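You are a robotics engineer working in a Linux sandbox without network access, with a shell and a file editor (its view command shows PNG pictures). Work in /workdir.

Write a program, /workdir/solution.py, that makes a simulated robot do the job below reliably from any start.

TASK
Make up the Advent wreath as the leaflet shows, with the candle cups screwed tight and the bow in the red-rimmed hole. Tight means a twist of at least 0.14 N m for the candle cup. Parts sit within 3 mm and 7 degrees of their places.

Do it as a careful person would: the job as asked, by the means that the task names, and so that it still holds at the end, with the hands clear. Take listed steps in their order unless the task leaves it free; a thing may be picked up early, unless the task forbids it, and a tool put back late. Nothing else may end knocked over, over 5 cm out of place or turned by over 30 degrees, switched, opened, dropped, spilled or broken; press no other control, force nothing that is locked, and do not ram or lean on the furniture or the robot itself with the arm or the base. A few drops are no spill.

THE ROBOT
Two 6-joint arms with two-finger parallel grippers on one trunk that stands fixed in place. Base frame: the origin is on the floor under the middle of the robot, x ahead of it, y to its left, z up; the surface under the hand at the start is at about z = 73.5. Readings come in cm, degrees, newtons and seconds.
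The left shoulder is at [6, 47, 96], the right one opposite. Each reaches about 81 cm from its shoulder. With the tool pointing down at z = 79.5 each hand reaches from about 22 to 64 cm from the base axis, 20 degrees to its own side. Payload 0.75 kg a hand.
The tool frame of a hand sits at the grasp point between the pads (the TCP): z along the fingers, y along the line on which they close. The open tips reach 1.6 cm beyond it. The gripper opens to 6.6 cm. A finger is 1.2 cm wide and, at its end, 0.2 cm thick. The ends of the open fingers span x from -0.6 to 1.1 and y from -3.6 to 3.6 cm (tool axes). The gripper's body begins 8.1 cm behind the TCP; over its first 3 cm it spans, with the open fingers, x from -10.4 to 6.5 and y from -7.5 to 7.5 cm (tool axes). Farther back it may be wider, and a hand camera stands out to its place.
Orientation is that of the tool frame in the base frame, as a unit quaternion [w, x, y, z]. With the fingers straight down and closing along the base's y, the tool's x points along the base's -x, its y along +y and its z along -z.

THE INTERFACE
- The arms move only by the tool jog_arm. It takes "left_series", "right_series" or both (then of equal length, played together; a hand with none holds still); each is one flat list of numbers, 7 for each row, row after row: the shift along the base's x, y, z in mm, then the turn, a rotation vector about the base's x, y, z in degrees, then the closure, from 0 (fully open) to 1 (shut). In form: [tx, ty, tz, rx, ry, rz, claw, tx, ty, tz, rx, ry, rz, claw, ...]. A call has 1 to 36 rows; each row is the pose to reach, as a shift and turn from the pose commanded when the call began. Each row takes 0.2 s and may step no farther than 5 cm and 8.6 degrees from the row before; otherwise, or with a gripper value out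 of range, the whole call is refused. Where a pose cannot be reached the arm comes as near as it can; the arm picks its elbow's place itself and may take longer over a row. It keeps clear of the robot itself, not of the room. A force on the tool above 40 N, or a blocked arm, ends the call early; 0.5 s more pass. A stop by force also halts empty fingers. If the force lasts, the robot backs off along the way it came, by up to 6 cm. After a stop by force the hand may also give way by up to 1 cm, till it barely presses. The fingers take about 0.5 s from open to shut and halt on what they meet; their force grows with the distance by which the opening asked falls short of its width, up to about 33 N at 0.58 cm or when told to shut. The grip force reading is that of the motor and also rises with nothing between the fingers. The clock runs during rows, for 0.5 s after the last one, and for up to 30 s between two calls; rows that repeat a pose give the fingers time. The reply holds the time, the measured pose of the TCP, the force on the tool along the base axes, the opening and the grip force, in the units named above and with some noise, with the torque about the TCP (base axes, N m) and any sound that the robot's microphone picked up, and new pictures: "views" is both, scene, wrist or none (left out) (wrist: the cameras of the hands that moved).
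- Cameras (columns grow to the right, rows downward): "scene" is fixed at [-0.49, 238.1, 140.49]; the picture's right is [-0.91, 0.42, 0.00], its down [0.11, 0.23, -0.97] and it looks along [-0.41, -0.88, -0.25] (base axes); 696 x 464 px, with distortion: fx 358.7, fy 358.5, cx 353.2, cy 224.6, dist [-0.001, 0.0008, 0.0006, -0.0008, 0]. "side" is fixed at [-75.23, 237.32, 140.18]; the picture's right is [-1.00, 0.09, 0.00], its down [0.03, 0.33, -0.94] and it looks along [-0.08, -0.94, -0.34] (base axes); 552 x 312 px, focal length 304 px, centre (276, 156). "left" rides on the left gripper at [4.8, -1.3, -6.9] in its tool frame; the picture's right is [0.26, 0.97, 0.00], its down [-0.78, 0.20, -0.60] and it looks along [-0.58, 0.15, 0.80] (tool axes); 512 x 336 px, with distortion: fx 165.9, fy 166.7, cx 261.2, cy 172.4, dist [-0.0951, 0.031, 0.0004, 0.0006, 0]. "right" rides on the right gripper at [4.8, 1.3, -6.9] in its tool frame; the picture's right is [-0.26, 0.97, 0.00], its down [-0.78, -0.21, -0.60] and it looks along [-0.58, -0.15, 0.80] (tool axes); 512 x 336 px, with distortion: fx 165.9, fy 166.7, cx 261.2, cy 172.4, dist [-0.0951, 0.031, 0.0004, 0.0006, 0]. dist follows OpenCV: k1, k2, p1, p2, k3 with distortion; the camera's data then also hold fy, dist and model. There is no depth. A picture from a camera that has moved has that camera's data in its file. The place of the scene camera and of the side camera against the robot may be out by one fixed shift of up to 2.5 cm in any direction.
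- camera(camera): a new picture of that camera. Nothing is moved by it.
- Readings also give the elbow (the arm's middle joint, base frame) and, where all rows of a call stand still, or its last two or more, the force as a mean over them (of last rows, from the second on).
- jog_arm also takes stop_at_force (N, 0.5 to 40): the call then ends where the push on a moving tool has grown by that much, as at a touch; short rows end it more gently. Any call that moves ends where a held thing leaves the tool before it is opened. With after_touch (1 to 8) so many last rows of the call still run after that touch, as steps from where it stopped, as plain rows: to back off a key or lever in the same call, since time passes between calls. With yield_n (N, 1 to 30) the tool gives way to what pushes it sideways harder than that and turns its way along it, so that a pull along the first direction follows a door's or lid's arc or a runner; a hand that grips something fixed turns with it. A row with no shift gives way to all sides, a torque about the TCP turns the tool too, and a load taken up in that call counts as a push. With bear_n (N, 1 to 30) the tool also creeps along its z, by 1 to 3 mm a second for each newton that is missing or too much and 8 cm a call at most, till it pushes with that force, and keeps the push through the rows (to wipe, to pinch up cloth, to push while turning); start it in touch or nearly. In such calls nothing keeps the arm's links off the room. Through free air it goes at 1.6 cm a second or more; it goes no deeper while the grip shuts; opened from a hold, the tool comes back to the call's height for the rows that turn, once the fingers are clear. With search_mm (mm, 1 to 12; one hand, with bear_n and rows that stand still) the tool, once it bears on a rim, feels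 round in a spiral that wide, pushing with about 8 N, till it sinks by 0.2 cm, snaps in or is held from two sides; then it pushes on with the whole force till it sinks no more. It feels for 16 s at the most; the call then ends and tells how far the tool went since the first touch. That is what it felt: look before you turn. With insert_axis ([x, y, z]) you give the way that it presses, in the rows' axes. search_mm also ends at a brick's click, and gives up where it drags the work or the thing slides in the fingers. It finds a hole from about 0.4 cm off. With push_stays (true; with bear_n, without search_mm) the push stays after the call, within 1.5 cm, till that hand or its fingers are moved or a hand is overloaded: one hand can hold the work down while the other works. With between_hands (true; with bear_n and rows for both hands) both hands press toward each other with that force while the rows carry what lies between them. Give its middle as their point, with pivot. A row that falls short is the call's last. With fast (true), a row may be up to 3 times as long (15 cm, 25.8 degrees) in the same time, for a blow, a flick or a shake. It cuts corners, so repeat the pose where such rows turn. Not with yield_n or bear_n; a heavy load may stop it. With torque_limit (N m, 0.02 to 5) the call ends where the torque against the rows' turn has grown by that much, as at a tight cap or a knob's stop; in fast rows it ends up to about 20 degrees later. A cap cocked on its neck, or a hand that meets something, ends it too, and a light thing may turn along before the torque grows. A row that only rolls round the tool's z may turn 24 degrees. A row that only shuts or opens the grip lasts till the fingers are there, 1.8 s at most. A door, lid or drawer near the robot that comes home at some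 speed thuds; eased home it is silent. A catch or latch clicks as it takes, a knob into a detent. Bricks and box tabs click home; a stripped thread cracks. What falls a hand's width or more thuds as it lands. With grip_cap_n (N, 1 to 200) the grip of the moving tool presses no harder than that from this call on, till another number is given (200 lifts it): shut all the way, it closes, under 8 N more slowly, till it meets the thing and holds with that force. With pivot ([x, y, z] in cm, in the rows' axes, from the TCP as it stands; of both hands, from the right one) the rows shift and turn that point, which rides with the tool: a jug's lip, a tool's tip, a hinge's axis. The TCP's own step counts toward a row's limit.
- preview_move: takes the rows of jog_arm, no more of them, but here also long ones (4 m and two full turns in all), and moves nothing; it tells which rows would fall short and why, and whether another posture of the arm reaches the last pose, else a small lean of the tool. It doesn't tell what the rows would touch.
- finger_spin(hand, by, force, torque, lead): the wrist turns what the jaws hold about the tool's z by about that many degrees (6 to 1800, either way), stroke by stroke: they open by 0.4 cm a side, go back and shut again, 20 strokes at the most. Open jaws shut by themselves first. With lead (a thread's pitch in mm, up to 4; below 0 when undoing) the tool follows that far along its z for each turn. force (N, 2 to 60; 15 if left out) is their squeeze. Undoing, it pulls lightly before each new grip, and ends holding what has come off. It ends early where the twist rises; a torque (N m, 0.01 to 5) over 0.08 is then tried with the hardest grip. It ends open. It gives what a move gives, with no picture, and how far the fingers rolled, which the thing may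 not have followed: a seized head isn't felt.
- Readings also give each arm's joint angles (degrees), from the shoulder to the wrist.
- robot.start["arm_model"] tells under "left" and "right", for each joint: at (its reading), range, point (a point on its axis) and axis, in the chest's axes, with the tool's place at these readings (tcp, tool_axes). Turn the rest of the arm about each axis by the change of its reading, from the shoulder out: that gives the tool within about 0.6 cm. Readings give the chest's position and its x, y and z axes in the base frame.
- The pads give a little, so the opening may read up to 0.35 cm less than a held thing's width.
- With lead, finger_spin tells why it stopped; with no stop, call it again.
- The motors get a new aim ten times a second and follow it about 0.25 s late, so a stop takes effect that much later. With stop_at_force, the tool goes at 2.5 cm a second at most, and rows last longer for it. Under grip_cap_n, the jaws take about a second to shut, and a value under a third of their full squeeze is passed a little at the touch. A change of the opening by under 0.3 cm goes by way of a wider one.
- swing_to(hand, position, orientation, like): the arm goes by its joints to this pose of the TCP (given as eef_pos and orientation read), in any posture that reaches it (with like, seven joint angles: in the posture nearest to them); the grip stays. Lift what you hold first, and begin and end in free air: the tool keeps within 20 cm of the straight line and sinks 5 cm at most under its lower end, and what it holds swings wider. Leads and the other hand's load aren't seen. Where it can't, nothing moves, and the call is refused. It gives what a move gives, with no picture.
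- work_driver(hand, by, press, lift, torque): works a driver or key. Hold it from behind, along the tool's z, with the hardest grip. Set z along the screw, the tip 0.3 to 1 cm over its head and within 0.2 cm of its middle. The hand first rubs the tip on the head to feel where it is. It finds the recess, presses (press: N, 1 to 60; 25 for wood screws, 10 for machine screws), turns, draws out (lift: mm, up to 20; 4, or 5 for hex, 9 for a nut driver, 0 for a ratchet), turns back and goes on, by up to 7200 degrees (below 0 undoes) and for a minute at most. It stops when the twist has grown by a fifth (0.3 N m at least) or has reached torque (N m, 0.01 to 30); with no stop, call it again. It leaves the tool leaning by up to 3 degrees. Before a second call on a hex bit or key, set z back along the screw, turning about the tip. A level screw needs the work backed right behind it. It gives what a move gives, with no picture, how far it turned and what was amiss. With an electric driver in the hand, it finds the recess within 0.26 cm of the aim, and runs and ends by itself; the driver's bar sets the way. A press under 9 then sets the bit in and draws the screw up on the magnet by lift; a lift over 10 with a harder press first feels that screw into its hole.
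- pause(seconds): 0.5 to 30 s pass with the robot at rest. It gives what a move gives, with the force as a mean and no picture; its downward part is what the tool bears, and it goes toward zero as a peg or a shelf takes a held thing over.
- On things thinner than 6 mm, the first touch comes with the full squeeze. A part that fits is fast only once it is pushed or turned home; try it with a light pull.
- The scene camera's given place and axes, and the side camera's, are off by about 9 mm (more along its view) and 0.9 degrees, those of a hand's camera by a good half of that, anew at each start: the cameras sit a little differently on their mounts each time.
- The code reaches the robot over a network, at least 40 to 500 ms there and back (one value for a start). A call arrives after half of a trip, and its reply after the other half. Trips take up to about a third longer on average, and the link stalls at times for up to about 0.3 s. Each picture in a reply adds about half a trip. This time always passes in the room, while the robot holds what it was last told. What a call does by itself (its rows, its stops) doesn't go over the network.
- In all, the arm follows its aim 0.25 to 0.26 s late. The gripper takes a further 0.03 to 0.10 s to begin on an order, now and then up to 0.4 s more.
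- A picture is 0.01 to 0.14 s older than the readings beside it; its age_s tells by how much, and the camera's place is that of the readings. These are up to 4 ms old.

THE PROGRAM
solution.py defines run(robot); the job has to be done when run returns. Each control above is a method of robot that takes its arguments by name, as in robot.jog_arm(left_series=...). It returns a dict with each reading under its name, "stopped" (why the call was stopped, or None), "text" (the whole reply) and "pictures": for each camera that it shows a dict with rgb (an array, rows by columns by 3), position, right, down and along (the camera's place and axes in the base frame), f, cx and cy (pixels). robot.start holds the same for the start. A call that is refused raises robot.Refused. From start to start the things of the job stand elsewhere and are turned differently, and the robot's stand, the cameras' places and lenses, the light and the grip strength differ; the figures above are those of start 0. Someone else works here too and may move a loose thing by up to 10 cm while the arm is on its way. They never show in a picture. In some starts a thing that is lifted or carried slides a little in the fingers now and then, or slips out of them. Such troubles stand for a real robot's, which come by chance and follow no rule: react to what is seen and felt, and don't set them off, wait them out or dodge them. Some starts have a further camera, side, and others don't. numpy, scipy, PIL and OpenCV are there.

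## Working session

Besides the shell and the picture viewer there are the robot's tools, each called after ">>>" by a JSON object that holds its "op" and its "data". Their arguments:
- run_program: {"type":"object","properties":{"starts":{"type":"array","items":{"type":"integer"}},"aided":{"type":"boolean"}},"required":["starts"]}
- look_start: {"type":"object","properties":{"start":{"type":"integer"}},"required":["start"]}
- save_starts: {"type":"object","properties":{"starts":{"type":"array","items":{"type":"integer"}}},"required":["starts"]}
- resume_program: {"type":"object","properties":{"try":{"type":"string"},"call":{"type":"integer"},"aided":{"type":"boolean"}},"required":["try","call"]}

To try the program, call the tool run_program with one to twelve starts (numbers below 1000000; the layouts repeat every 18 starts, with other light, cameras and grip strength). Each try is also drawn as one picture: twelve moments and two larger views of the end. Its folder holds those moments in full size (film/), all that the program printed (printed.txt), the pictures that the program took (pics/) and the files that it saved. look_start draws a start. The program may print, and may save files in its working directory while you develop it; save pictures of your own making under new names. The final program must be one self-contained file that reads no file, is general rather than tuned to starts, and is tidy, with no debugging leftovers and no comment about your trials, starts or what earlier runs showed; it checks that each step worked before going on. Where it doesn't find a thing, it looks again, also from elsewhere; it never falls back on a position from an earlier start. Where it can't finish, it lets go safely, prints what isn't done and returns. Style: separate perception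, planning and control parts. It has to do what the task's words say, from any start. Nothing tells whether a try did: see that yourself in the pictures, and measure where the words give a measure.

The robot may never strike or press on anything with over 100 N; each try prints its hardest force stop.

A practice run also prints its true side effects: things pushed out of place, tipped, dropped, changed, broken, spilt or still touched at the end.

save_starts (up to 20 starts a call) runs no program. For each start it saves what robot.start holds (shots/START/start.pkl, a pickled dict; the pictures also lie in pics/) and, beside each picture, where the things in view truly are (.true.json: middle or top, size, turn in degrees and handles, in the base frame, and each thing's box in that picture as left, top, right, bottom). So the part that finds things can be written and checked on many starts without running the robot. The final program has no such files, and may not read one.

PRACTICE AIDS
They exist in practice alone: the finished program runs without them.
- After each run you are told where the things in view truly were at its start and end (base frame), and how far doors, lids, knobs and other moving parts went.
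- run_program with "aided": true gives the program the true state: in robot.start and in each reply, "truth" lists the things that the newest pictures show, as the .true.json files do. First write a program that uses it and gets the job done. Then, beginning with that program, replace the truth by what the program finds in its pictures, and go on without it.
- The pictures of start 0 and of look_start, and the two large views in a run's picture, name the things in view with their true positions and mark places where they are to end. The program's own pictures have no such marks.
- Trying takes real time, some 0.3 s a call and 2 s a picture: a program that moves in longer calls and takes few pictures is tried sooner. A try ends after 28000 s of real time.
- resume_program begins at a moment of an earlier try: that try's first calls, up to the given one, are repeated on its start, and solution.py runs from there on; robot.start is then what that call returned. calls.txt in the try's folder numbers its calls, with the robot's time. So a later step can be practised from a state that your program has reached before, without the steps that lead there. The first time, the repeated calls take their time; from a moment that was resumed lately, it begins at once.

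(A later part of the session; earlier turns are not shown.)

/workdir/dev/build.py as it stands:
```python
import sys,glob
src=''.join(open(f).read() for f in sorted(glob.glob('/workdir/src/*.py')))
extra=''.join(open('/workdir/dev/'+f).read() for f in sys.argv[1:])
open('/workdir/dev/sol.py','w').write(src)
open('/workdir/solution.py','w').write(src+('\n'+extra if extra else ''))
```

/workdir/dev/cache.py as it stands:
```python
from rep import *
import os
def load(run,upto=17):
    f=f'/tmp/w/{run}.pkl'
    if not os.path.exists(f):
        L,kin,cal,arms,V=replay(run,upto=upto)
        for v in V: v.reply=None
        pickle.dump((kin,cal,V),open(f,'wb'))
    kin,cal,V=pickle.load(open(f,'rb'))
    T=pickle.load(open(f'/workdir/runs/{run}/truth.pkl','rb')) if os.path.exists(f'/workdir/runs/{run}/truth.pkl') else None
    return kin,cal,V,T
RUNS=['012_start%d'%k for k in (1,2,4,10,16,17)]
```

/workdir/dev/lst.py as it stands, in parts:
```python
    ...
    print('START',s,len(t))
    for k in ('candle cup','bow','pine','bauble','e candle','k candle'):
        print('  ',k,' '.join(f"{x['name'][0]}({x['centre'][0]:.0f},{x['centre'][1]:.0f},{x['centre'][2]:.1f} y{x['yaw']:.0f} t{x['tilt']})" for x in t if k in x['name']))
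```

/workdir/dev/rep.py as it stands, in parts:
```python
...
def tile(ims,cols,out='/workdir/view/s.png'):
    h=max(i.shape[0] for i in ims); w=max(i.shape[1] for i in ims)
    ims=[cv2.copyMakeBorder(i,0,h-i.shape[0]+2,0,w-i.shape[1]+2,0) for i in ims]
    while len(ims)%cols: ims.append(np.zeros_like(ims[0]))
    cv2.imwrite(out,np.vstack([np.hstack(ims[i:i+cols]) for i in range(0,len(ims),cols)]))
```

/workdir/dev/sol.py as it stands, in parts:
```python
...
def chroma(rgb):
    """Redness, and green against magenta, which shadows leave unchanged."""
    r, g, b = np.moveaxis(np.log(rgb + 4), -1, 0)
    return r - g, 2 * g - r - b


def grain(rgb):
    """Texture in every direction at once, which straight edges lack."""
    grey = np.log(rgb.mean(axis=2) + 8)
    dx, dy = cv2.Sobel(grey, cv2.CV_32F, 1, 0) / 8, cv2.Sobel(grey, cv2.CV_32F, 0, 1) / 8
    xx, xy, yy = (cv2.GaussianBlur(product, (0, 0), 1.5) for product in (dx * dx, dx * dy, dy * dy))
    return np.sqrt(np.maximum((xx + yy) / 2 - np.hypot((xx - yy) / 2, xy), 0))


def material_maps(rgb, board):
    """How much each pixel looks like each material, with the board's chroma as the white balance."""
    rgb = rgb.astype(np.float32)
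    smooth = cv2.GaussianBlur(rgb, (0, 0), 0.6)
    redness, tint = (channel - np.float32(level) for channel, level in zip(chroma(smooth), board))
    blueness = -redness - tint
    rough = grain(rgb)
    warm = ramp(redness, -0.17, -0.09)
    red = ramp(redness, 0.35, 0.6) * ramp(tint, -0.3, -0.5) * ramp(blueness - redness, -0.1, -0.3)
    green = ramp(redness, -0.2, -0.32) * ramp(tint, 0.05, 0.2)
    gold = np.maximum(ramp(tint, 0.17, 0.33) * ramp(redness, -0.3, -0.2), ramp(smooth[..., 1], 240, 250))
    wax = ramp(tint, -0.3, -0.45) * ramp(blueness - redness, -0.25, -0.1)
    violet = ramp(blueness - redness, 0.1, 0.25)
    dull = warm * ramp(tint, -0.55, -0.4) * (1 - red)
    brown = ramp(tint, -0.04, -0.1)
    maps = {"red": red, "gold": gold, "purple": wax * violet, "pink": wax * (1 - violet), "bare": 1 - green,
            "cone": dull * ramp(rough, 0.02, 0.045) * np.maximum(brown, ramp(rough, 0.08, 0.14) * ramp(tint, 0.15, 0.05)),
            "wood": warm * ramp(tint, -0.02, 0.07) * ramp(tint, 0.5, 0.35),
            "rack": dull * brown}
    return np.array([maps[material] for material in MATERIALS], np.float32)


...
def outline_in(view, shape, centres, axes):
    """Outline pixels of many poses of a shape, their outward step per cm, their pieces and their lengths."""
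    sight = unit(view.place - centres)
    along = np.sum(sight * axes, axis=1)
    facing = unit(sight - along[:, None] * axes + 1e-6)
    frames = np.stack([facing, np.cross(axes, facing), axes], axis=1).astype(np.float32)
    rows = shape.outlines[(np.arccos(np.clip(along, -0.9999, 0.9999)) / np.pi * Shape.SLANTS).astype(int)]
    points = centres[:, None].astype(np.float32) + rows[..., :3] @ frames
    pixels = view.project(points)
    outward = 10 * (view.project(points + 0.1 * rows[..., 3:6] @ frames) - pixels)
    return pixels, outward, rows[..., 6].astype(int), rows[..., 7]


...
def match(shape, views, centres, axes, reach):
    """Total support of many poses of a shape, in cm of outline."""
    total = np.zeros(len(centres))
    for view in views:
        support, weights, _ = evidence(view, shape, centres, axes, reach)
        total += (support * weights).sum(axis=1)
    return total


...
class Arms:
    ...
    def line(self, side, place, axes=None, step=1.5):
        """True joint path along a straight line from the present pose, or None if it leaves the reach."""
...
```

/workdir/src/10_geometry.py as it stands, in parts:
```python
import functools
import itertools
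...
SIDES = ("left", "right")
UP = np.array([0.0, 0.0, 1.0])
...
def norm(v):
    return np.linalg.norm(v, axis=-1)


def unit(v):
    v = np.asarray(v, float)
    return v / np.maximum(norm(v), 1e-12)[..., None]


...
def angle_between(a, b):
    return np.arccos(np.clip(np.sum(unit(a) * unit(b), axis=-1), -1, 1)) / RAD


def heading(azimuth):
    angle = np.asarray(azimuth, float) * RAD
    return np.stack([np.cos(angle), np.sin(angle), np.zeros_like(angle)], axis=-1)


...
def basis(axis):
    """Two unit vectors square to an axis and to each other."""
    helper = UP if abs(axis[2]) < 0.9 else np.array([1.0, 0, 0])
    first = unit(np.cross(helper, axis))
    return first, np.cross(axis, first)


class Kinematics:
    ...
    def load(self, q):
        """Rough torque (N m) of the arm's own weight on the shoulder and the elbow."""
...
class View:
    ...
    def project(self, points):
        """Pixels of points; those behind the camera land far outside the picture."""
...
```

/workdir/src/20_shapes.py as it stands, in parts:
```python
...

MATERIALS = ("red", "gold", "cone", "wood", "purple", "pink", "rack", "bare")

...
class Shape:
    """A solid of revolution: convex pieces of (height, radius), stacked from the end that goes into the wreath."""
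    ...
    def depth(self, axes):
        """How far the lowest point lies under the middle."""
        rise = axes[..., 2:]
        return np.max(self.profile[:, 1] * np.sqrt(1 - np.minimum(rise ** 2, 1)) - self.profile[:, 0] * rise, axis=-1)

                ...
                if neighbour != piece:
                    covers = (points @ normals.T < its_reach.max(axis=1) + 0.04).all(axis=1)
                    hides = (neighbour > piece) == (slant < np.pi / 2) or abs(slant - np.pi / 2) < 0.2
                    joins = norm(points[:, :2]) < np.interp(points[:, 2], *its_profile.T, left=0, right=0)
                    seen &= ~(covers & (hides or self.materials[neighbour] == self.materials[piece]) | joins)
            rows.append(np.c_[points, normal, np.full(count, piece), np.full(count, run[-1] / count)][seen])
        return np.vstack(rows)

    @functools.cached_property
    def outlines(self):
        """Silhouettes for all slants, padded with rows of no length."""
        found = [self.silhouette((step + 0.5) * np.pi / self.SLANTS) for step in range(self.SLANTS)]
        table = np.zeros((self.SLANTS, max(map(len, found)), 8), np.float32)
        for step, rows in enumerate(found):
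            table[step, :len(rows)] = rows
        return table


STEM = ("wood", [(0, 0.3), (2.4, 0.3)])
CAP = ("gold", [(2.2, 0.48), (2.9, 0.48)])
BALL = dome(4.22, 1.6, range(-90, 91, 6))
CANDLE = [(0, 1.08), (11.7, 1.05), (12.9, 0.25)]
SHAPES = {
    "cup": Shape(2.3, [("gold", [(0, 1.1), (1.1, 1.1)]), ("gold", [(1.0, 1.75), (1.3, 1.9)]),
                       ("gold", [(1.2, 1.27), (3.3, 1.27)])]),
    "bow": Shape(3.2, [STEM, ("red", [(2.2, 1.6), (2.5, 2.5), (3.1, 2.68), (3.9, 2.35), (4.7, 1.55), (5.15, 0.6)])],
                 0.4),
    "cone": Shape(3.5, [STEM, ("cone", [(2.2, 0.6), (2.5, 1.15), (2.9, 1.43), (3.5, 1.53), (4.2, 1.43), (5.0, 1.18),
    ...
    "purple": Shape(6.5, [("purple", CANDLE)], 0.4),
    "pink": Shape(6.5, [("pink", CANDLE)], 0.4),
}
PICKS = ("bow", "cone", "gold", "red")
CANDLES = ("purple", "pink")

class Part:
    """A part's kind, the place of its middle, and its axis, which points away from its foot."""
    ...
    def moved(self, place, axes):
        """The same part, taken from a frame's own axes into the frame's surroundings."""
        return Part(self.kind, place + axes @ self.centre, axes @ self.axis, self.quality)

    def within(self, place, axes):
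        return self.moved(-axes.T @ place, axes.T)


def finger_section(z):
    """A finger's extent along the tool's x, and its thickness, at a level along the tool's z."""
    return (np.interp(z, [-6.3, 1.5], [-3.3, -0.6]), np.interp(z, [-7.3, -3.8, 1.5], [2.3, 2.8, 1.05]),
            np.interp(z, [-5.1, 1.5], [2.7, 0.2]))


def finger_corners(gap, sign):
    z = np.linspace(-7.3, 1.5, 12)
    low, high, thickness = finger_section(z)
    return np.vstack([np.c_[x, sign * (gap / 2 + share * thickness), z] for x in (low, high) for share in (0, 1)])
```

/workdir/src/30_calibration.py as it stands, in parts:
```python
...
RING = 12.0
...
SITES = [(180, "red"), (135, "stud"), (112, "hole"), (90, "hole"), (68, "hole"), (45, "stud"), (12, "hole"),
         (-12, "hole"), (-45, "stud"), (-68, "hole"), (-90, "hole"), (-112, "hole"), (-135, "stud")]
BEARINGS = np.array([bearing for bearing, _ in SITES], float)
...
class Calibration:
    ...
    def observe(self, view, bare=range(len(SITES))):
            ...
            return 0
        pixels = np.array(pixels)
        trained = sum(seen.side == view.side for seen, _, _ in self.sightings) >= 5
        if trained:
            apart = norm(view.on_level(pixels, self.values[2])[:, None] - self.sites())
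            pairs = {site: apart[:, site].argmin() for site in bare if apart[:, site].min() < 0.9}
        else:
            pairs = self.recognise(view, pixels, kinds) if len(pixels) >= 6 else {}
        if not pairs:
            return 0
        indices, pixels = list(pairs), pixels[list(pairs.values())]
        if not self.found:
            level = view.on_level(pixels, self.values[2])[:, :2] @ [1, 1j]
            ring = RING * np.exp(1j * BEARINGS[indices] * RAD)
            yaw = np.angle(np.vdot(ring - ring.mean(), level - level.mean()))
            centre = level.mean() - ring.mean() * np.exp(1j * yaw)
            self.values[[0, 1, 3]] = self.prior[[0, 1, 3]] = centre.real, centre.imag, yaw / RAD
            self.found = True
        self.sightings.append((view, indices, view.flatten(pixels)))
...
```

View /workdir/view/s.png

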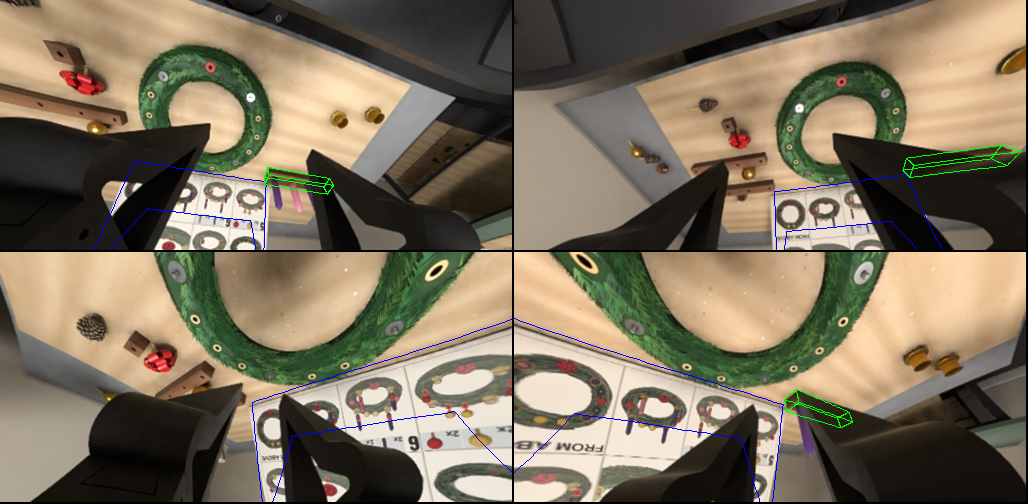

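```bash
cd /workdir; python3 - <<'E'
import re
p='src/20_shapes.py'; s=open(p).read()
s=s.replace('"rack", "bare")','"rack", "grey", "green", "bare")')
s=s.replace('''            table[step, :len(rows)] = rows
        return table
''','''            table[step, :len(rows)] = rows
        return table

    @functools.cached_property
    def field(self):
        """Distance from the surface over height and radius, in cells of half a millimetre."""
        solid = np.arange(0, 12, 0.05) < self.radius(np.arange(-12, 12, 0.05))[:, None]
        return np.float32(0.05 * (ndimage.distance_transform_edt(~solid) - ndimage.distance_transform_edt(solid)))
''')
s=s.replace('''    "pink": Shape(6.5, [("pink", CANDLE)], 0.4),
''','''    "pink": Shape(6.5, [("pink", CANDLE)], 0.4),
    "hole": Shape(0, [("bare", [(-0.02, 0.65), (0, 0.65)])], 0.15),
    "disc": Shape(0, [("bare", [(-0.02, 0.9), (0, 0.9)])], 0.18),
''')
s=s.replace('''    def within(self, place, axes):
        return self.moved(-axes.T @ place, axes.T)
''','''    def within(self, place, axes):
        return self.moved(-axes.T @ place, axes.T)

    def distance(self, points):
        """From the part's surface, for points within 12 cm of it."""
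        offset = points - self.centre
        height = offset @ self.axis
        radius = np.sqrt(np.maximum(np.sum(offset * offset, axis=-1) - height ** 2, 0))
        field = self.shape.field
        return field[np.clip((height + 12.025) / 0.05, 0, len(field) - 1).astype(int),
                     np.minimum(radius / 0.05 + 0.5, field.shape[1] - 1).astype(int)]

    def spheres(self):
        """Centres and radii of spheres that stand in for the part."""
        heights = np.linspace(0.3 - self.shape.middle, self.shape.top - 0.5, 7)
        return self.centre + heights[:, None] * self.axis, self.shape.radius(heights)

    def hull(self, margin=0.0):
        """Points round each convex piece of the part."""
        circle = heading(np.arange(0, 360, 30))[:, :2] @ basis(self.axis)
        return [np.vstack([self.centre + (height + sign * margin) * self.axis + (radius + margin) * circle
                           for height, radius in profile for sign in (1, -1)]) for profile in self.shape.profiles]


def standing(kind, foot):
    return Part(kind, foot + SHAPES[kind].middle * UP, UP)
''')
s+='''

@functools.cache
def hand_spheres(gap):
    """Centres (tool frame) and radii of spheres that enclose the hand, with more room far from the tips."""
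    rows = [(-0.5, y, -9.4, 3.2) for y in (-5.6, -1.9, 1.9, 5.6)] + [(0, 0, z, 4.2) for z in (-13, -16.5, -20)]
    rows += [(x, y, z, 3.1) for x, z in ((-8.2, -10.3), (-6.5, -12)) for y in (-0.8, 0.8)]
    rows += [(5, y, -7.7, 2.1) for y in (-1.2, 1.2)]
    for z in (1.4, 0.8, 0, -1, -2.2, -3.6, -5.3):
        low, high, thickness = finger_section(z)
        for x in np.linspace(low + thickness / 2, high - thickness / 2, 3):
            rows += [(x, sign * (gap + thickness) / 2, z, thickness / 2 + 0.06 * (1.5 - z)) for sign in (1, -1)]
    rows = np.array(rows, float)
    return rows[:, :3], rows[:, 3]
'''
open(p,'w').write(s)

p='src/30_calibration.py'; s=open(p).read()
s=s.replace('''        if not pairs:
            return 0
''','''        if not pairs or not self.found and 0 not in pairs:
            return 0
''')
open(p,'w').write(s)
E
cat > src/40_perception.py <<'E'


# ======================================================================
# Perception: the parts, by matching their outlines in several views
# ======================================================================

RANDOM = np.random.default_rng(0)


def ramp(x, none, full):
    return np.clip((x - none) / (full - none), 0, 1)


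def chroma(rgb):
    """Redness, and green against magenta, which shadows leave unchanged."""
    r, g, b = np.moveaxis(np.log(rgb + 4), -1, 0)
    return r - g, 2 * g - r - b


def grain(rgb):
    """Texture in every direction at once, which straight edges lack."""
    grey = np.log(rgb.mean(axis=2) + 8)
    dx, dy = cv2.Sobel(grey, cv2.CV_32F, 1, 0) / 8, cv2.Sobel(grey, cv2.CV_32F, 0, 1) / 8
    xx, xy, yy = (cv2.GaussianBlur(product, (0, 0), 1.5) for product in (dx * dx, dx * dy, dy * dy))
    return np.sqrt(np.maximum((xx + yy) / 2 - np.hypot((xx - yy) / 2, xy), 0))


def material_maps(rgb, white):
    """How much each pixel looks like each material, with the board's chroma as the white balance."""
    rgb = rgb.astype(np.float32)
    smooth = cv2.GaussianBlur(rgb, (0, 0), 0.6)
    redness, tint = (channel - np.float32(level) for channel, level in zip(chroma(smooth), white))
    blueness = -redness - tint
    rough = grain(rgb)
    warm = ramp(redness, -0.17, -0.09)
    red = ramp(redness, 0.35, 0.6) * ramp(tint, -0.3, -0.5) * ramp(blueness - redness, -0.1, -0.3)
    green = ramp(redness, -0.2, -0.32) * ramp(tint, 0.05, 0.2)
    gold = ramp(tint, 0.17, 0.33) * ramp(redness, -0.3, -0.2)
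    glare = ramp(smooth[..., 1], 240, 250) * ramp(cv2.GaussianBlur(gold, (0, 0), 4), 0.1, 0.25)
    wax = ramp(tint, -0.3, -0.45) * ramp(blueness - redness, -0.25, -0.1)
    violet = ramp(blueness - redness, 0.1, 0.25)
    dull = warm * ramp(tint, -0.55, -0.4) * (1 - red)
    brown = ramp(tint, -0.04, -0.1)
    scaly = ramp(rough, 0.08, 0.14) * ramp(tint, 0.15, 0.05)
    maps = {"red": red, "gold": np.maximum(gold, glare), "purple": wax * violet, "pink": wax * (1 - violet),
            "cone": dull * ramp(rough, 0.02, 0.045) * np.maximum(brown, scaly),
            "wood": warm * ramp(tint, -0.02, 0.07) * ramp(tint, 0.5, 0.35),
            "rack": dull * brown * ramp(blueness, 0.3, 0.2) * ramp(redness, -0.08, -0.02),
            "grey": ramp(blueness, 0.1, 0.17) * ramp(redness, -0.03, -0.09) * (1 - green),
            "green": green, "bare": 1 - green}
    return np.array([maps[material] for material in MATERIALS], np.float32)


def sample(image, pixels):
    """An image's values at any array of pixels; zero outside it."""
    flat = np.clip(pixels, -9, 30000).astype(np.float32).reshape(-1, 2)
    padded = np.resize(flat, (len(flat) // 1000 + 1, min(len(flat), 1000), 2))
    values = cv2.remap(image, padded, None, cv2.INTER_LINEAR).reshape(-1, *image.shape[2:])
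    return values[:len(flat)].reshape(pixels.shape[:-1] + image.shape[2:])


def board_chroma(views, centre):
    """The colour of the board inside the wreath, as a camera shows it."""
    points = centre + np.vstack([radius * heading(np.arange(0, 360, 30)) for radius in (1.5, 3.5, 5.5)])
    colours = np.vstack([sample(view.rgb, view.project(points)) for view in views]).astype(np.float32)
    return np.median(chroma(colours[(colours[:, 0] > 100) & (colours[:, 0] < 250)]), axis=1)


def covered(view, hulls):
    """The same view with the convex hulls of some sets of points struck from what it can see."""
    mask = np.ones((view.height, view.width), np.uint8)
    for points in hulls:
        points = points[(points - view.place) @ view.axes[:, 2] > 0.5]
        if len(points) > 2:
            pixels = np.clip(view.project(points), -3000, 3000).astype(np.int32)
            cv2.fillConvexPoly(mask, cv2.convexHull(pixels), 0)
    view = copy.copy(view)
    view.clear = view.clear * cv2.erode(mask, np.ones((3, 3), np.uint8), borderValue=0)
    return view


def finger_hulls(place, axes, gap):
    return [place + finger_corners(gap, sign) @ axes.T for sign in (1, -1)]


def prepared(view, white):
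    """The view with its material maps, and a mask of what its own fingers leave clear."""
    view.maps = np.uint8(255 * material_maps(view.rgb, white))
    view.clear = np.ones((view.height, view.width), np.uint8)
    return covered(view, finger_hulls(*view.tool, view.gap))


def outline_in(view, shape, centres, axes):
    """Outline pixels of many poses of a shape, their outward step per cm, their pieces and their lengths."""
    sight = unit(view.place - centres)
    along = np.sum(sight * axes, axis=1)
    facing = unit(sight - along[:, None] * axes + 1e-6)
    frames = np.stack([facing, np.cross(axes, facing), axes], axis=1).astype(np.float32)
    rows = shape.outlines[(np.arccos(np.clip(along, -0.9999, 0.9999)) / np.pi * Shape.SLANTS).astype(int)]
    points = centres[:, None].astype(np.float32) + rows[..., :3] @ frames
    pixels = view.project(points)
    outward = 10 * (view.project(points + 0.1 * rows[..., 3:6] @ frames) - pixels)
    return pixels, outward, rows[..., 6].astype(int), rows[..., 7]


def evidence(view, shape, centres, axes, reach, stem=1.5):
    """For each outline point: how well the picture supports it (about -1 to 1), and its weight."""
    pixels, outward, pieces, lengths = outline_in(view, shape, centres, axes)
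    thin = np.array([profile[:, 1].max() < 0.6 for profile in shape.profiles])[pieces]
    pixel = unit(outward)
    step = np.where(thin[..., None], min(reach, 0.15), reach) * outward + 0.5 * pixel
    sheet = view.maps.reshape(-1, view.width)
    layer = np.stack([np.zeros_like(pieces), view.height * np.array(shape.materials)[pieces]], axis=-1)
    inner, outer = (sample(sheet, pixels + layer + sign * step) / np.float32(255) for sign in (-1, 1))
    across = sample(view.rgb, pixels + 0.9 * pixel).astype(np.float32), sample(view.rgb, pixels - 0.9 * pixel)
    contrast = norm(across[0] - across[1]) / (norm(across[0] + across[1]) + 40)
    edge = contrast / (contrast + 0.06)
    support = 0.6 * (inner - outer) + 0.5 * (inner - 0.8) + 1.2 * (edge - 0.45)
    seen = sample(view.clear, pixels - step) * sample(view.clear, pixels + step)
    return support, lengths * seen * np.where(thin, stem, 1)


def match(shape, views, centres, axes, reach, stem=1.5):
    """Total support of many poses of a shape, in cm of outline."""
    axes = np.broadcast_to(axes, centres.shape)
    return sum(np.sum(np.multiply(*evidence(view, shape, centres, axes, reach, stem)), axis=1) for view in views)


def quality(part, views):
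    """Mean support along the outline that the views show; less if they show little of it."""
    found = [evidence(view, part.shape, part.centre[None], part.axis[None], 0.2) for view in views]
    whole = part.shape.outlines[..., 7].sum(axis=1).mean()
    return sum(np.sum(support * weights) for support, weights in found) / (
        sum(np.sum(weights) for _, weights in found) + 0.2 * whole)


def breed(score, guesses, shake, rounds=14, brood=160):
    """Improve guesses by mixing the best; score(guesses, reach) looks ever closer. Returns the best and its score."""
    for left in np.linspace(1, 0, rounds):
        scores = score(guesses, 0.06 + 0.24 * left)
        best = guesses[np.argsort(-scores)[:int(10 + 22 * left)]]
        a, b, c = best[RANDOM.integers(len(best), size=(3, brood))]
        noise = RANDOM.normal(size=a.shape) * (0.012 + 0.13 * left ** 2) * shake
        guesses = np.vstack([best, a + RANDOM.uniform(0, 0.8, (brood, 1)) * (b - c) + noise])
    return best[norm(best - best[0]) < 0.3].mean(axis=0), scores.max()


def fit(kind, views, centres, axes, prior, upright=False, stem=1.5):
    """The pose of a part that the views and a prior support most, starting from guesses. Returns it and its score."""
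    shape = SHAPES[kind]
    lever = max(shape.middle - 1, 2.0)

    def score(poses, reach):
        places, pointers = poses[:, :3], unit(poses[:, 3:])
        slack = (norm(poses[:, 3:]) - lever) ** 2
        return match(shape, views, places, pointers, reach, stem) + prior(places, pointers) - slack

    guesses = np.hstack([centres, lever * np.broadcast_to(UP if upright else axes, centres.shape)])
    best, total = breed(score, guesses, np.repeat([1, 0 if upright else 1.5], 3))
    part = Part(kind, best[:3], best[3:])
    part.quality = quality(part, views)
    return part, total


def scatter(spread, count=500):
    return RANDOM.normal(size=(count, 3)) * spread


def fit_resting(kind, views, near, world):
    """A part near a given point that stands or lies on the table, the board or a rack."""
    shape = SHAPES[kind]

    def prior(centres, axes):
        lowest = centres[:, 2] - shape.depth(axes) - world.board
        return (-12 * np.maximum(-1.3 - lowest, 0) - 1.5 * np.clip(lowest - 0.7, 0, 2)
                - 3 * np.maximum(norm(centres - near) - 0.6 * shape.middle, 0) - 3 * (axes[:, 2] < -0.7))

    upright, support = fit(kind, views, near + scatter(0.6 + 0.1 * shape.middle * UP), UP, prior, upright=True)
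    best, most = upright, support + 0.7 * len(views)
    centre, spread = near, 0.7
    for _ in range(3):
        part, support = fit(kind, views, centre + scatter(spread, 700), unit(scatter(1, 700)), prior)
        if support > most:
            best, most = part, support
        centre, spread = best.centre, 0.08 if kind in ("gold", "red") else 0.3
    return best


def fit_held(expected, views, tool, spread):
    """A part in the fingers, within about a spread (cm) of where it is expected."""
    place, axes = tool

    def prior(centres, pointers):
        grasp = centres + np.sum((place - centres) * pointers, axis=1)[:, None] * pointers
        return -(((grasp - place) @ axes[:, 1] / 0.5) ** 2 + (norm(centres - expected.centre) / (2 * spread)) ** 2
                 + (norm(pointers - expected.axis) * 1.5 / spread) ** 2)

    guesses = expected.centre + scatter(spread / 2, 800), unit(expected.axis + scatter(spread / 3, 800))
    return fit(expected.kind, views, *guesses, prior, stem=3.0)[0]


def offset_of(part, view, within):
    """The shift across the line of sight that lays a known part on its picture, and how well it then fits."""
    across = np.array(basis(unit(part.centre - view.place)))

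    def score(shifts, reach):
        return match(part.shape, [view], part.centre + shifts @ across, part.axis, reach) - (norm(shifts) / within) ** 2

    steps = np.arange(-within, within + 0.01, 0.1)
    shift = breed(score, np.array(list(itertools.product(steps, steps))), 0.5, rounds=8, brood=80)[0] @ across
    return shift, quality(part.moved(shift, np.eye(3)), [view])


def consensus(views, points, materials):
    """How much the views agree that points are of each material, and how many views' worth see them."""
    total, weight = 0, 0
    for view in views:
        pixels, offset = view.project(points), view.place - points
        share = sample(view.clear, pixels) * ramp(norm(offset), 50, 28) * ramp(offset[..., 2] / norm(offset), 0.3, 0.7)
        total = total + share * [sample(view.maps[MATERIALS.index(name)], pixels) / 255 for name in materials]
        weight = weight + share
    return total / (weight + 0.1), weight


def best_views(views, point, count=4):
    """The nearest views that show all round a point, from different sides."""
    ring = point + np.vstack([2.2 * heading(np.arange(0, 360, 45)), [UP, -UP]])
    costs = np.array([norm(view.place - point) + 60 * (1 - sample(view.clear, view.project(ring)).mean())
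                      for view in views])
    sights = unit([view.place - point for view in views])
    chosen = []
    while len(chosen) < count and costs.min() < (50 if len(chosen) < 2 else 42):
        chosen.append(costs.argmin())
        costs += 10 * ramp(angle_between(sights, sights[chosen[-1]]), 25, 5)
        costs[chosen[-1]] = np.inf
    return [views[index] for index in chosen]


def detect(views, world, wanted, area):
    """Loose parts within an area (low and high corner); wanted says how many of each kind there may be."""
    looks = {"red": ("red", "bow"), "gold": ("gold", "cup"), "cone": ("cone",), "purple": ("purple",), "pink": ("pink",)}
    looks = {material: kinds for material, kinds in looks.items() if any(wanted.get(kind) for kind in kinds)}
    levels = world.board + np.array([0.7, 1.9, 3.3, 4.7, 7.0])
    grid = np.stack(np.meshgrid(*(np.arange(low, high, 0.5) for low, high in np.transpose(area)), levels,
                                indexing="ij"), axis=-1)
    votes, weight = consensus(views, grid, list(looks))
    open_air = (world.fixed_distance(grid.reshape(-1, 3)).reshape(weight.shape) > 0.3) * ramp(weight, 0.6, 1.4)
    found = []
    for kinds, vote in zip(looks.values(), votes):
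        vote = ndimage.gaussian_filter(vote * open_air, (1.3, 1.3, 0))
        if kinds[0] not in CANDLES:
            vote[..., -1] = 0
        peaks = (vote == ndimage.maximum_filter(vote, (5, 5, 9))) & (vote > 0.25)
        for point in grid[peaks][np.argsort(-vote[peaks])][:4 + 2 * sum(wanted.get(kind, 0) for kind in kinds)]:
            near = best_views(views, point)
            if len(near) >= 2 and all(part.distance(point) > 0.3 for part in world.parts()):
                found += [fit_resting(kind, near, point, world) for kind in kinds]
    parts, others = [], []
    for part in sorted(found, key=lambda part: -part.quality):
        if part.quality > 0.3 and all(max(rival.distance(part.centre), part.distance(rival.centre)) > 0.5
                                      for rival in parts + others + world.parts()):
            room = sum(rival.kind == part.kind for rival in parts) < wanted.get(part.kind, 0)
            (parts if room else others).append(part)
    return parts
E
cat > src/45_world.py <<'E'


# ======================================================================
# Perception: what stands where
# ======================================================================

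class World:
    """The wreath, the parts and the fixed things round them, as distances for the planner."""

    CELL = 0.25
    BOARD, RACK, RIM = 0.9, 2.5, 3.0
    CUP_SEAT = 0.05
    LEAFLET_DEPTH, LEAFLET_HEIGHT = 22.0, 27.0
    TRUNK_FRONT, TRUNK_TOP = 16.5, 89.0

    def __init__(self, calibration):
        self.centre, self.yaw = calibration.values[:3].copy(), calibration.values[3]
        self.board = self.centre[2] - self.RIM
        self.area = np.array([[self.TRUNK_FRONT + 2, self.centre[1] - 66], [self.centre[0] + 38, self.centre[1] + 62]])
        self.cells = np.stack(np.meshgrid(*(np.arange(low, high, self.CELL) for low, high in self.area.T),
                                          indexing="ij"), axis=-1)
        self.to_board = np.zeros(self.cells.shape[:2], np.float32)
        self.to_rack = self.to_board + 50
        self.leaflet = self.centre[0] + RING + 4, self.centre[1] - 22, self.centre[1] + 22
        self.headroom = 14.0
        self.loose, self.seated = [], {}

    def site(self, index):
        return self.centre + RING * heading(BEARINGS[index] + self.yaw)

    def mark(self, index):
        return standing("hole" if SITES[index][1] == "hole" else "disc", self.site(index))

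    def seat(self, index, kind):
        """Where a part belongs."""
        height = -2.2 if kind in PICKS else self.CUP_SEAT + (1.1 if kind in CANDLES else 0)
        return standing(kind, self.site(index) + height * UP)

    def topmost(self, index):
        return self.seat(index, self.seated[index][-1]) if self.seated.get(index) else self.mark(index)

    def parts(self):
        return self.loose + [self.seat(index, kind) for index, kinds in self.seated.items() for kind in kinds]

    def level(self, height):
        return np.concatenate([self.cells, np.full(self.cells.shape[:2] + (1,), self.board + height)], axis=-1)

    def map_leaflet(self, views):
        """The leaflet is the pale thing that stands on the board behind the wreath."""
        (grey,), _ = consensus(views, self.level(0), ["grey"])
        x, y = self.cells[:, 0, 0], self.cells[0, :, 1]
        rows = np.flatnonzero((grey[:, np.abs(y - self.centre[1]) < 10].mean(axis=1) > 0.4) & (x > self.centre[0] + RING))
        if len(rows):
            pale = (grey[rows[0]:rows[0] + 8].mean(axis=0) > 0.3) & (np.abs(y - self.centre[1]) < 30)
            labels, _ = ndimage.label(ndimage.binary_closing(pale, iterations=12))
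            span = y[labels == np.bincount(labels[labels > 0], minlength=1).argmax()]
            self.leaflet = x[rows[0]] - 0.5, span.min() - 0.5, span.max() + 0.5

    def map_ground(self, views):
        """Where the board ends and where the racks stand."""
        views = [covered(view, [hull for part in self.loose for hull in part.hull(0.15)]) for view in views]
        (grey,), weight = consensus(views, self.level(0), ["grey"])
        weight = np.minimum(weight, 1)
        table = ndimage.gaussian_filter(grey * weight, 4) > 0.55 * ndimage.gaussian_filter(weight, 4) + 1e-3
        self.to_board = np.float32(self.CELL * ndimage.distance_transform_edt(table))
        (rack,), weight = consensus(views, self.level(self.RACK - 0.2), ["rack"])
        rack = ndimage.binary_opening(ndimage.binary_closing((rack > 0.55) & (weight > 0.5), iterations=3), iterations=2)
        self.to_rack = np.float32(self.CELL * ndimage.distance_transform_edt(~rack))
        self.headroom = 0.0

    def slab_distance(self, points, to_edge, top):
        aside = sample(to_edge, (points[:, 1::-1] - self.area[0, ::-1]) / self.CELL - 0.0)
        inside = np.all((points[:, :2] > self.area[0]) & (points[:, :2] < self.area[1] - self.CELL), axis=1)
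        above = points[:, 2] - top
        return np.where(inside, np.where(aside > 0, np.hypot(aside, np.maximum(above, 0)), above), 50)

    def fixed_distance(self, points):
        """To the leaflet, the wreath and the robot's own trunk."""
        x, y, z = points.T
        front, right, left = self.leaflet
        half, height = self.LEAFLET_DEPTH / 2, self.LEAFLET_HEIGHT
        slope = (np.abs(x - front - half) * height + (z - self.board - height) * half) / np.hypot(half, height)
        aside = np.maximum(right - y, y - left)
        leaflet = np.hypot(np.maximum(slope, 0), np.maximum(aside, 0)) + np.minimum(np.maximum(slope, aside), 0)
        out = np.maximum(np.abs(np.hypot(x - self.centre[0], y - self.centre[1]) - RING) - 1.2, 0)
        wreath = np.hypot(out, np.maximum(z - self.centre[2] + 1.7, 0)) - 1.7
        trunk = np.maximum(x - self.TRUNK_FRONT, z - self.TRUNK_TOP)
        return np.minimum(np.minimum(leaflet, wreath), trunk)

    def distance(self, points, without=(), give=0.0):
        """To the nearest thing, leaving out some loose parts and letting the others yield by a give."""
        nearest = np.minimum(self.fixed_distance(points), points[:, 2] - self.board - self.headroom + self.BOARD)
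        low = np.flatnonzero(points[:, 2] < self.board + 23)
        points, least = points[low], nearest[low]
        if len(low):
            least = np.minimum(least, self.slab_distance(points, self.to_board, self.board))
            least = np.minimum(least, self.slab_distance(points, self.to_rack, self.board + self.RACK))
        for part in self.parts():
            if part not in without:
                reach = part.shape.middle + 5
                near = np.flatnonzero((np.abs(points[:, 0] - part.centre[0]) < reach)
                                      & (np.abs(points[:, 1] - part.centre[1]) < reach))
                yields = give if part in self.loose and part.kind not in CANDLES else 0
                least[near] = np.minimum(least[near], part.distance(points[near]) + yields)
        nearest[low] = least
        return nearest
E
sed -i 's/^import functools/import copy\nimport functools/' src/10_geometry.py
cd dev; python3 build.py; cat > viz.py <<'E'
from cache import *
import time
KIND={'pine cone pick':'cone','red bauble pick':'red','gold bauble pick':'gold','bow pick':'bow','candle cup':'cup','purple candle':'purple','pink candle':'pink'}
KIT={'cup':4,'bow':1,'cone':4,'gold':2,'red':2,'purple':3,'pink':1}
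def crop(v,c,half=4.5,size=190,parts=(),m=None):
    p=v.project(c); k=norm(v.project(c+0.1*basis(unit(c-v.place))[0])-p)*10; s=size/(2*half*k)
    M=np.array([[s,0,size/2-s*p[0]],[0,s,size/2-s*p[1]]])
    src=v.rgb[:,:,::-1] if m is None else cv2.cvtColor(v.maps[m],cv2.COLOR_GRAY2BGR)
    im=cv2.warpAffine(np.ascontiguousarray(src),M,(size,size),flags=cv2.INTER_CUBIC)
    if hasattr(v,'clear'):
        cl=cv2.warpAffine(v.clear,M,(size,size)); im[cl==0]=im[cl==0]*0.6+np.array([50,0,0])
    for part in parts:
        px,out,pc,ln=outline_in(v,part.shape,part.centre[None],part.axis[None])
        for q in px[0][ln[0]>0]:
            q=M@[*q,1]; cv2.circle(im,tuple(np.int32(np.clip(q,-999,999)*4)),3,(255,255,0),-1,cv2.LINE_AA,2)
    return im
def loaded(run):
    kin,cal,V,T=load(run)
    b={s:board_chroma([v for v in V if v.side==s and v.i<=17],cal.values[:3]-3*UP) for s in SIDES}
    return kin,cal,[prepared(v,b[v.side]) for v in V],T
def worldmap(w,V,ppc=5):
    xs=np.arange(w.area[1,0],w.area[0,0],-1/ppc); ys=np.arange(w.area[1,1],w.area[0,1],-1/ppc)
    P=np.stack(np.broadcast_arrays(xs[:,None],ys[None],w.board+2),-1); acc=0;ww=1e-9
    for v in V:
        px=v.project(P); d=P-v.place; k=sample(v.clear,px)*(-d[...,2]/norm(d))**12/norm(d)**2
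        acc=acc+sample(v.rgb,px)*k[...,None]; ww=ww+k
    im=np.uint8(acc/ww[...,None])[:,:,::-1].copy(); F=P.reshape(-1,3)
    def con(m,col): cv2.drawContours(im,cv2.findContours(np.uint8(m.reshape(P.shape[:2])),cv2.RETR_LIST,1)[0],-1,col,1)
    con(w.slab_distance(F,w.to_rack,w.board+2.5)<0.05,(0,0,255)); con(w.slab_distance(F,w.to_board,99)<0.05,(255,0,0)); con(w.fixed_distance(F)<0,(0,255,0))
    to=lambda p:(int((w.area[1,1]-p[1])*ppc),int((w.area[1,0]-p[0])*ppc))
    for p in w.parts():
        cv2.line(im,to(p.centre),to(p.foot),(255,255,0),1); cv2.putText(im,'%s%d'%(p.kind[:2],p.tilt),to(p.centre+[2,2,0]),0,0.35,(0,0,0),1)
    return im
def tcentre(p): return p.foot+p.axis*(p.shape.middle+p.shape.top)/2
def compare(w,T):
    used=set()
    for t in T:
        k=KIND.get(t['name']); 
        if k is None: continue
        c=[(norm(tcentre(p)-t['centre']),i) for i,p in enumerate(w.loose) if p.kind==k]
        d,i=min(c) if c else (99,None)
        if d>2.5: print('   MISSING',k,t['centre'],t['tilt'])
        else:
            used.add(i); p=w.loose[i]
            if abs(p.tilt-t['tilt'])>14: print('   TILT',k,t['centre'],t['tilt'],round(p.tilt),round(p.quality,2))
    print('   extra',[(p.kind,p.centre,round(p.quality,2)) for i,p in enumerate(w.loose) if i not in used],'minq',round(min(p.quality for p in w.loose),2))
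E
rm /tmp/w/012*; cat > /tmp/a.py <<'E'
import sys; sys.path.insert(0,'/workdir/dev')
from viz import *
ims=[]
for run in RUNS:
    kin,cal,V,T=loaded(run); t0=time.time()
    w=World(cal); w.map_leaflet(V); w.loose=detect(V,w,KIT,w.area); w.map_ground(V)
    print(run,cal.values[:4],np.array(w.leaflet),len(w.loose),round(time.time()-t0)); compare(w,T)
    ims.append(worldmap(w,V,4.5))
tile(ims,2)
E
python3 /tmp/a.py
```

```text
012_start1 [41.61  5.69 77.21  0.12] [ 59.25 -15.06  27.19] 16 32
   MISSING pink [53.6, 31.2, 81.2] 0
   extra [('gold', array([ 66.85, -36.61,  75.89]), np.float64(0.7))] minq 0.39
012_start2 [40.9  -0.06 76.97 -0.35] [ 58.5  -20.81  21.19] 15 28
   MISSING purple [53.6, 37.4, 81.2] 0
   MISSING cup [58.3, 36.8, 76.0] 0
   extra [('red', array([ 54.01, -54.69,  74.26]), np.float64(0.74))] minq 0.35
012_start4 [41.51  4.44 77.72 -0.76] [ 59.25 -15.56  25.19] 17 30
   MISSING purple [53.6, 36.8, 81.2] 0
   extra [('purple', array([57.19, 37.22, 80.73]), np.float64(0.83)), ('cup', array([40.59, 36.77, 77.04]), np.float64(0.79))] minq 0.37
012_start10 [41.89  0.55 77.63  0.67] [ 59.5  -18.95  22.3 ] 17 31
   MISSING purple [53.6, 37.4, 81.2] 0
   TILT gold [45.8, -35.9, 77.6] 4 23 0.59
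   TILT cup [39.5, 45.6, 75.3] 53 69 0.74
   extra [('cup', array([32.47, 24.94, 76.66]), np.float64(0.79)), ('purple', array([58.17, 34.75, 80.66]), np.float64(0.64))] minq 0.36
012_start16 [ 40.75 -10.07  78.02  -0.6 ] [ 58.5  -30.07  10.43] 15 35
   MISSING pink [53.6, 16.2, 81.2] 0
   MISSING red [74.0, -46.5, 75.6] 70
   extra [('cup', array([52.15, 35.48, 76.43]), np.float64(0.75))] minq 0.32
012_start17 [40.84  0.03 77.34 -0.01] [ 58.5  -20.97  21.03] 17 31
   extra [('cup', array([39.  , 32.  , 76.48]), np.float64(0.81))] minq 0.36
```

View /workdir/view/s.png

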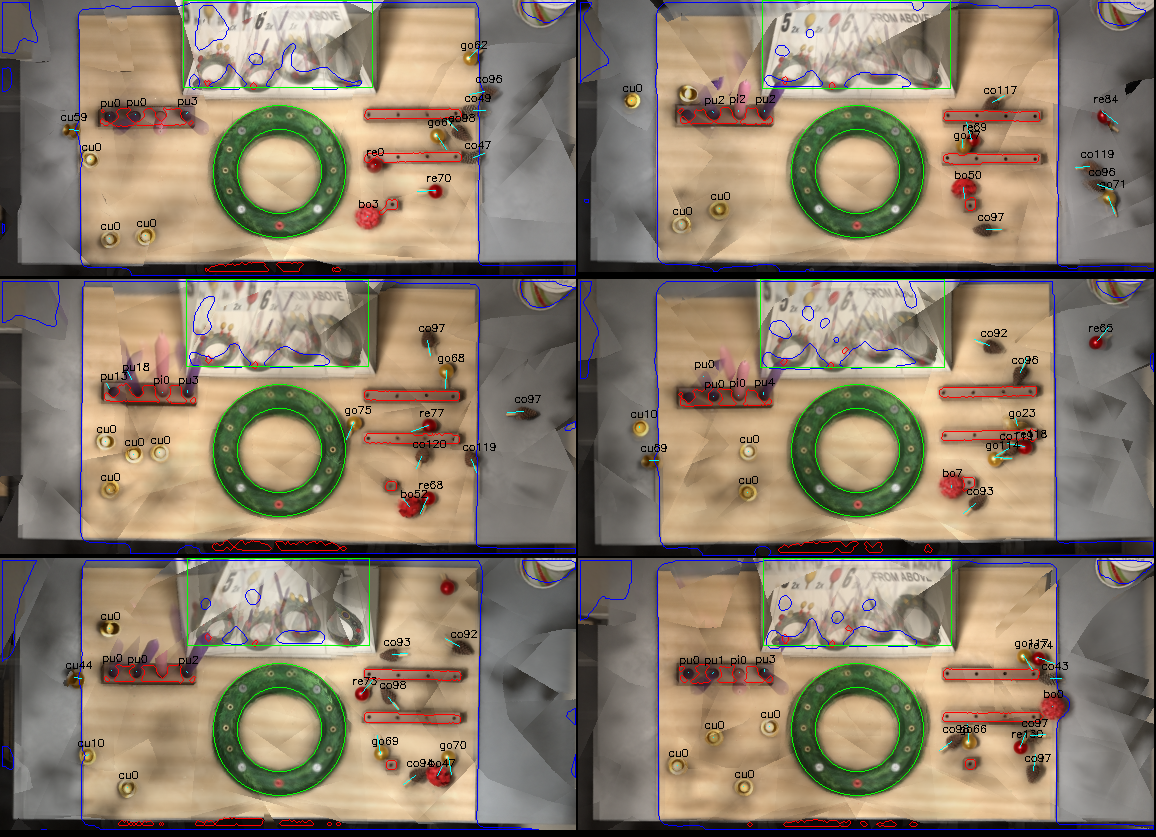

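```bash
cd /workdir/dev; cat > /tmp/a.py <<'E'
import sys; sys.path.insert(0,'/workdir/dev')
from viz import *
ims=[]
for run in RUNS:
    kin,cal,V,T=loaded(run); yc=cal.values[1]
    b=board_chroma([v for v in V if v.side=='left' and v.i<=17],cal.values[:3]-3*UP)
    c=np.array([53.6+cal.values[0]-41.1,yc+26.2,81.2]); vs=best_views(V,c,2)
    for v in vs:
        ims+=[crop(v,c,half=10,size=140),np.dstack([crop(v,c,half=10,size=140,m=MATERIALS.index(k))[...,1] for k in('purple','pink','red')])]
        m=(v.maps[4].astype(int)+v.maps[5])>128; r,t=chroma(v.rgb[m].astype(np.float32)); r-=b[0]; t-=b[1]; d=-2*r-t
        print(run,v.i,np.histogram(d,np.arange(-0.3,1.01,0.1))[0])
tile(ims,8)
E
python3 /tmp/a.py
```

```text
012_start1 48 [  2 125 209 317 296 359 464 701 565 169   0   0   0]
012_start1 44 [ 10 167 452 357 159 184 290 453 769 551   0   0   0]
012_start2 46 [  6 112 289 299 118 192 242 330 408 448   0   0   0]
012_start2 57 [ 24 197 370 358  86  62  91 111 162 118   0   0   0]
012_start4 50 [ 20 184 420 187 133 198 278 485 836 525   0   0   0]
012_start4 55 [  8 132 252 190  80  95 209 277 415 108   0   0   0]
012_start10 51 [  3 172 423 434 161 145 266 501 739 676   0   0   0]
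012_start10 54 [  7 179 226 161 109 241 356 501 648 232   0   0   0]
012_start16 48 [  4 198 417 288 162 128 137 322 500 414   0   0   0]
012_start16 53 [  2 164 215 236 211 372 469 275 211  39   0   0   0]
012_start17 50 [  2 184 225 351 326 380 555 646 616 217   0   0   0]
012_start17 52 [ 14 207 332 500 122 101 378 666 859 988   0   0   0]
```

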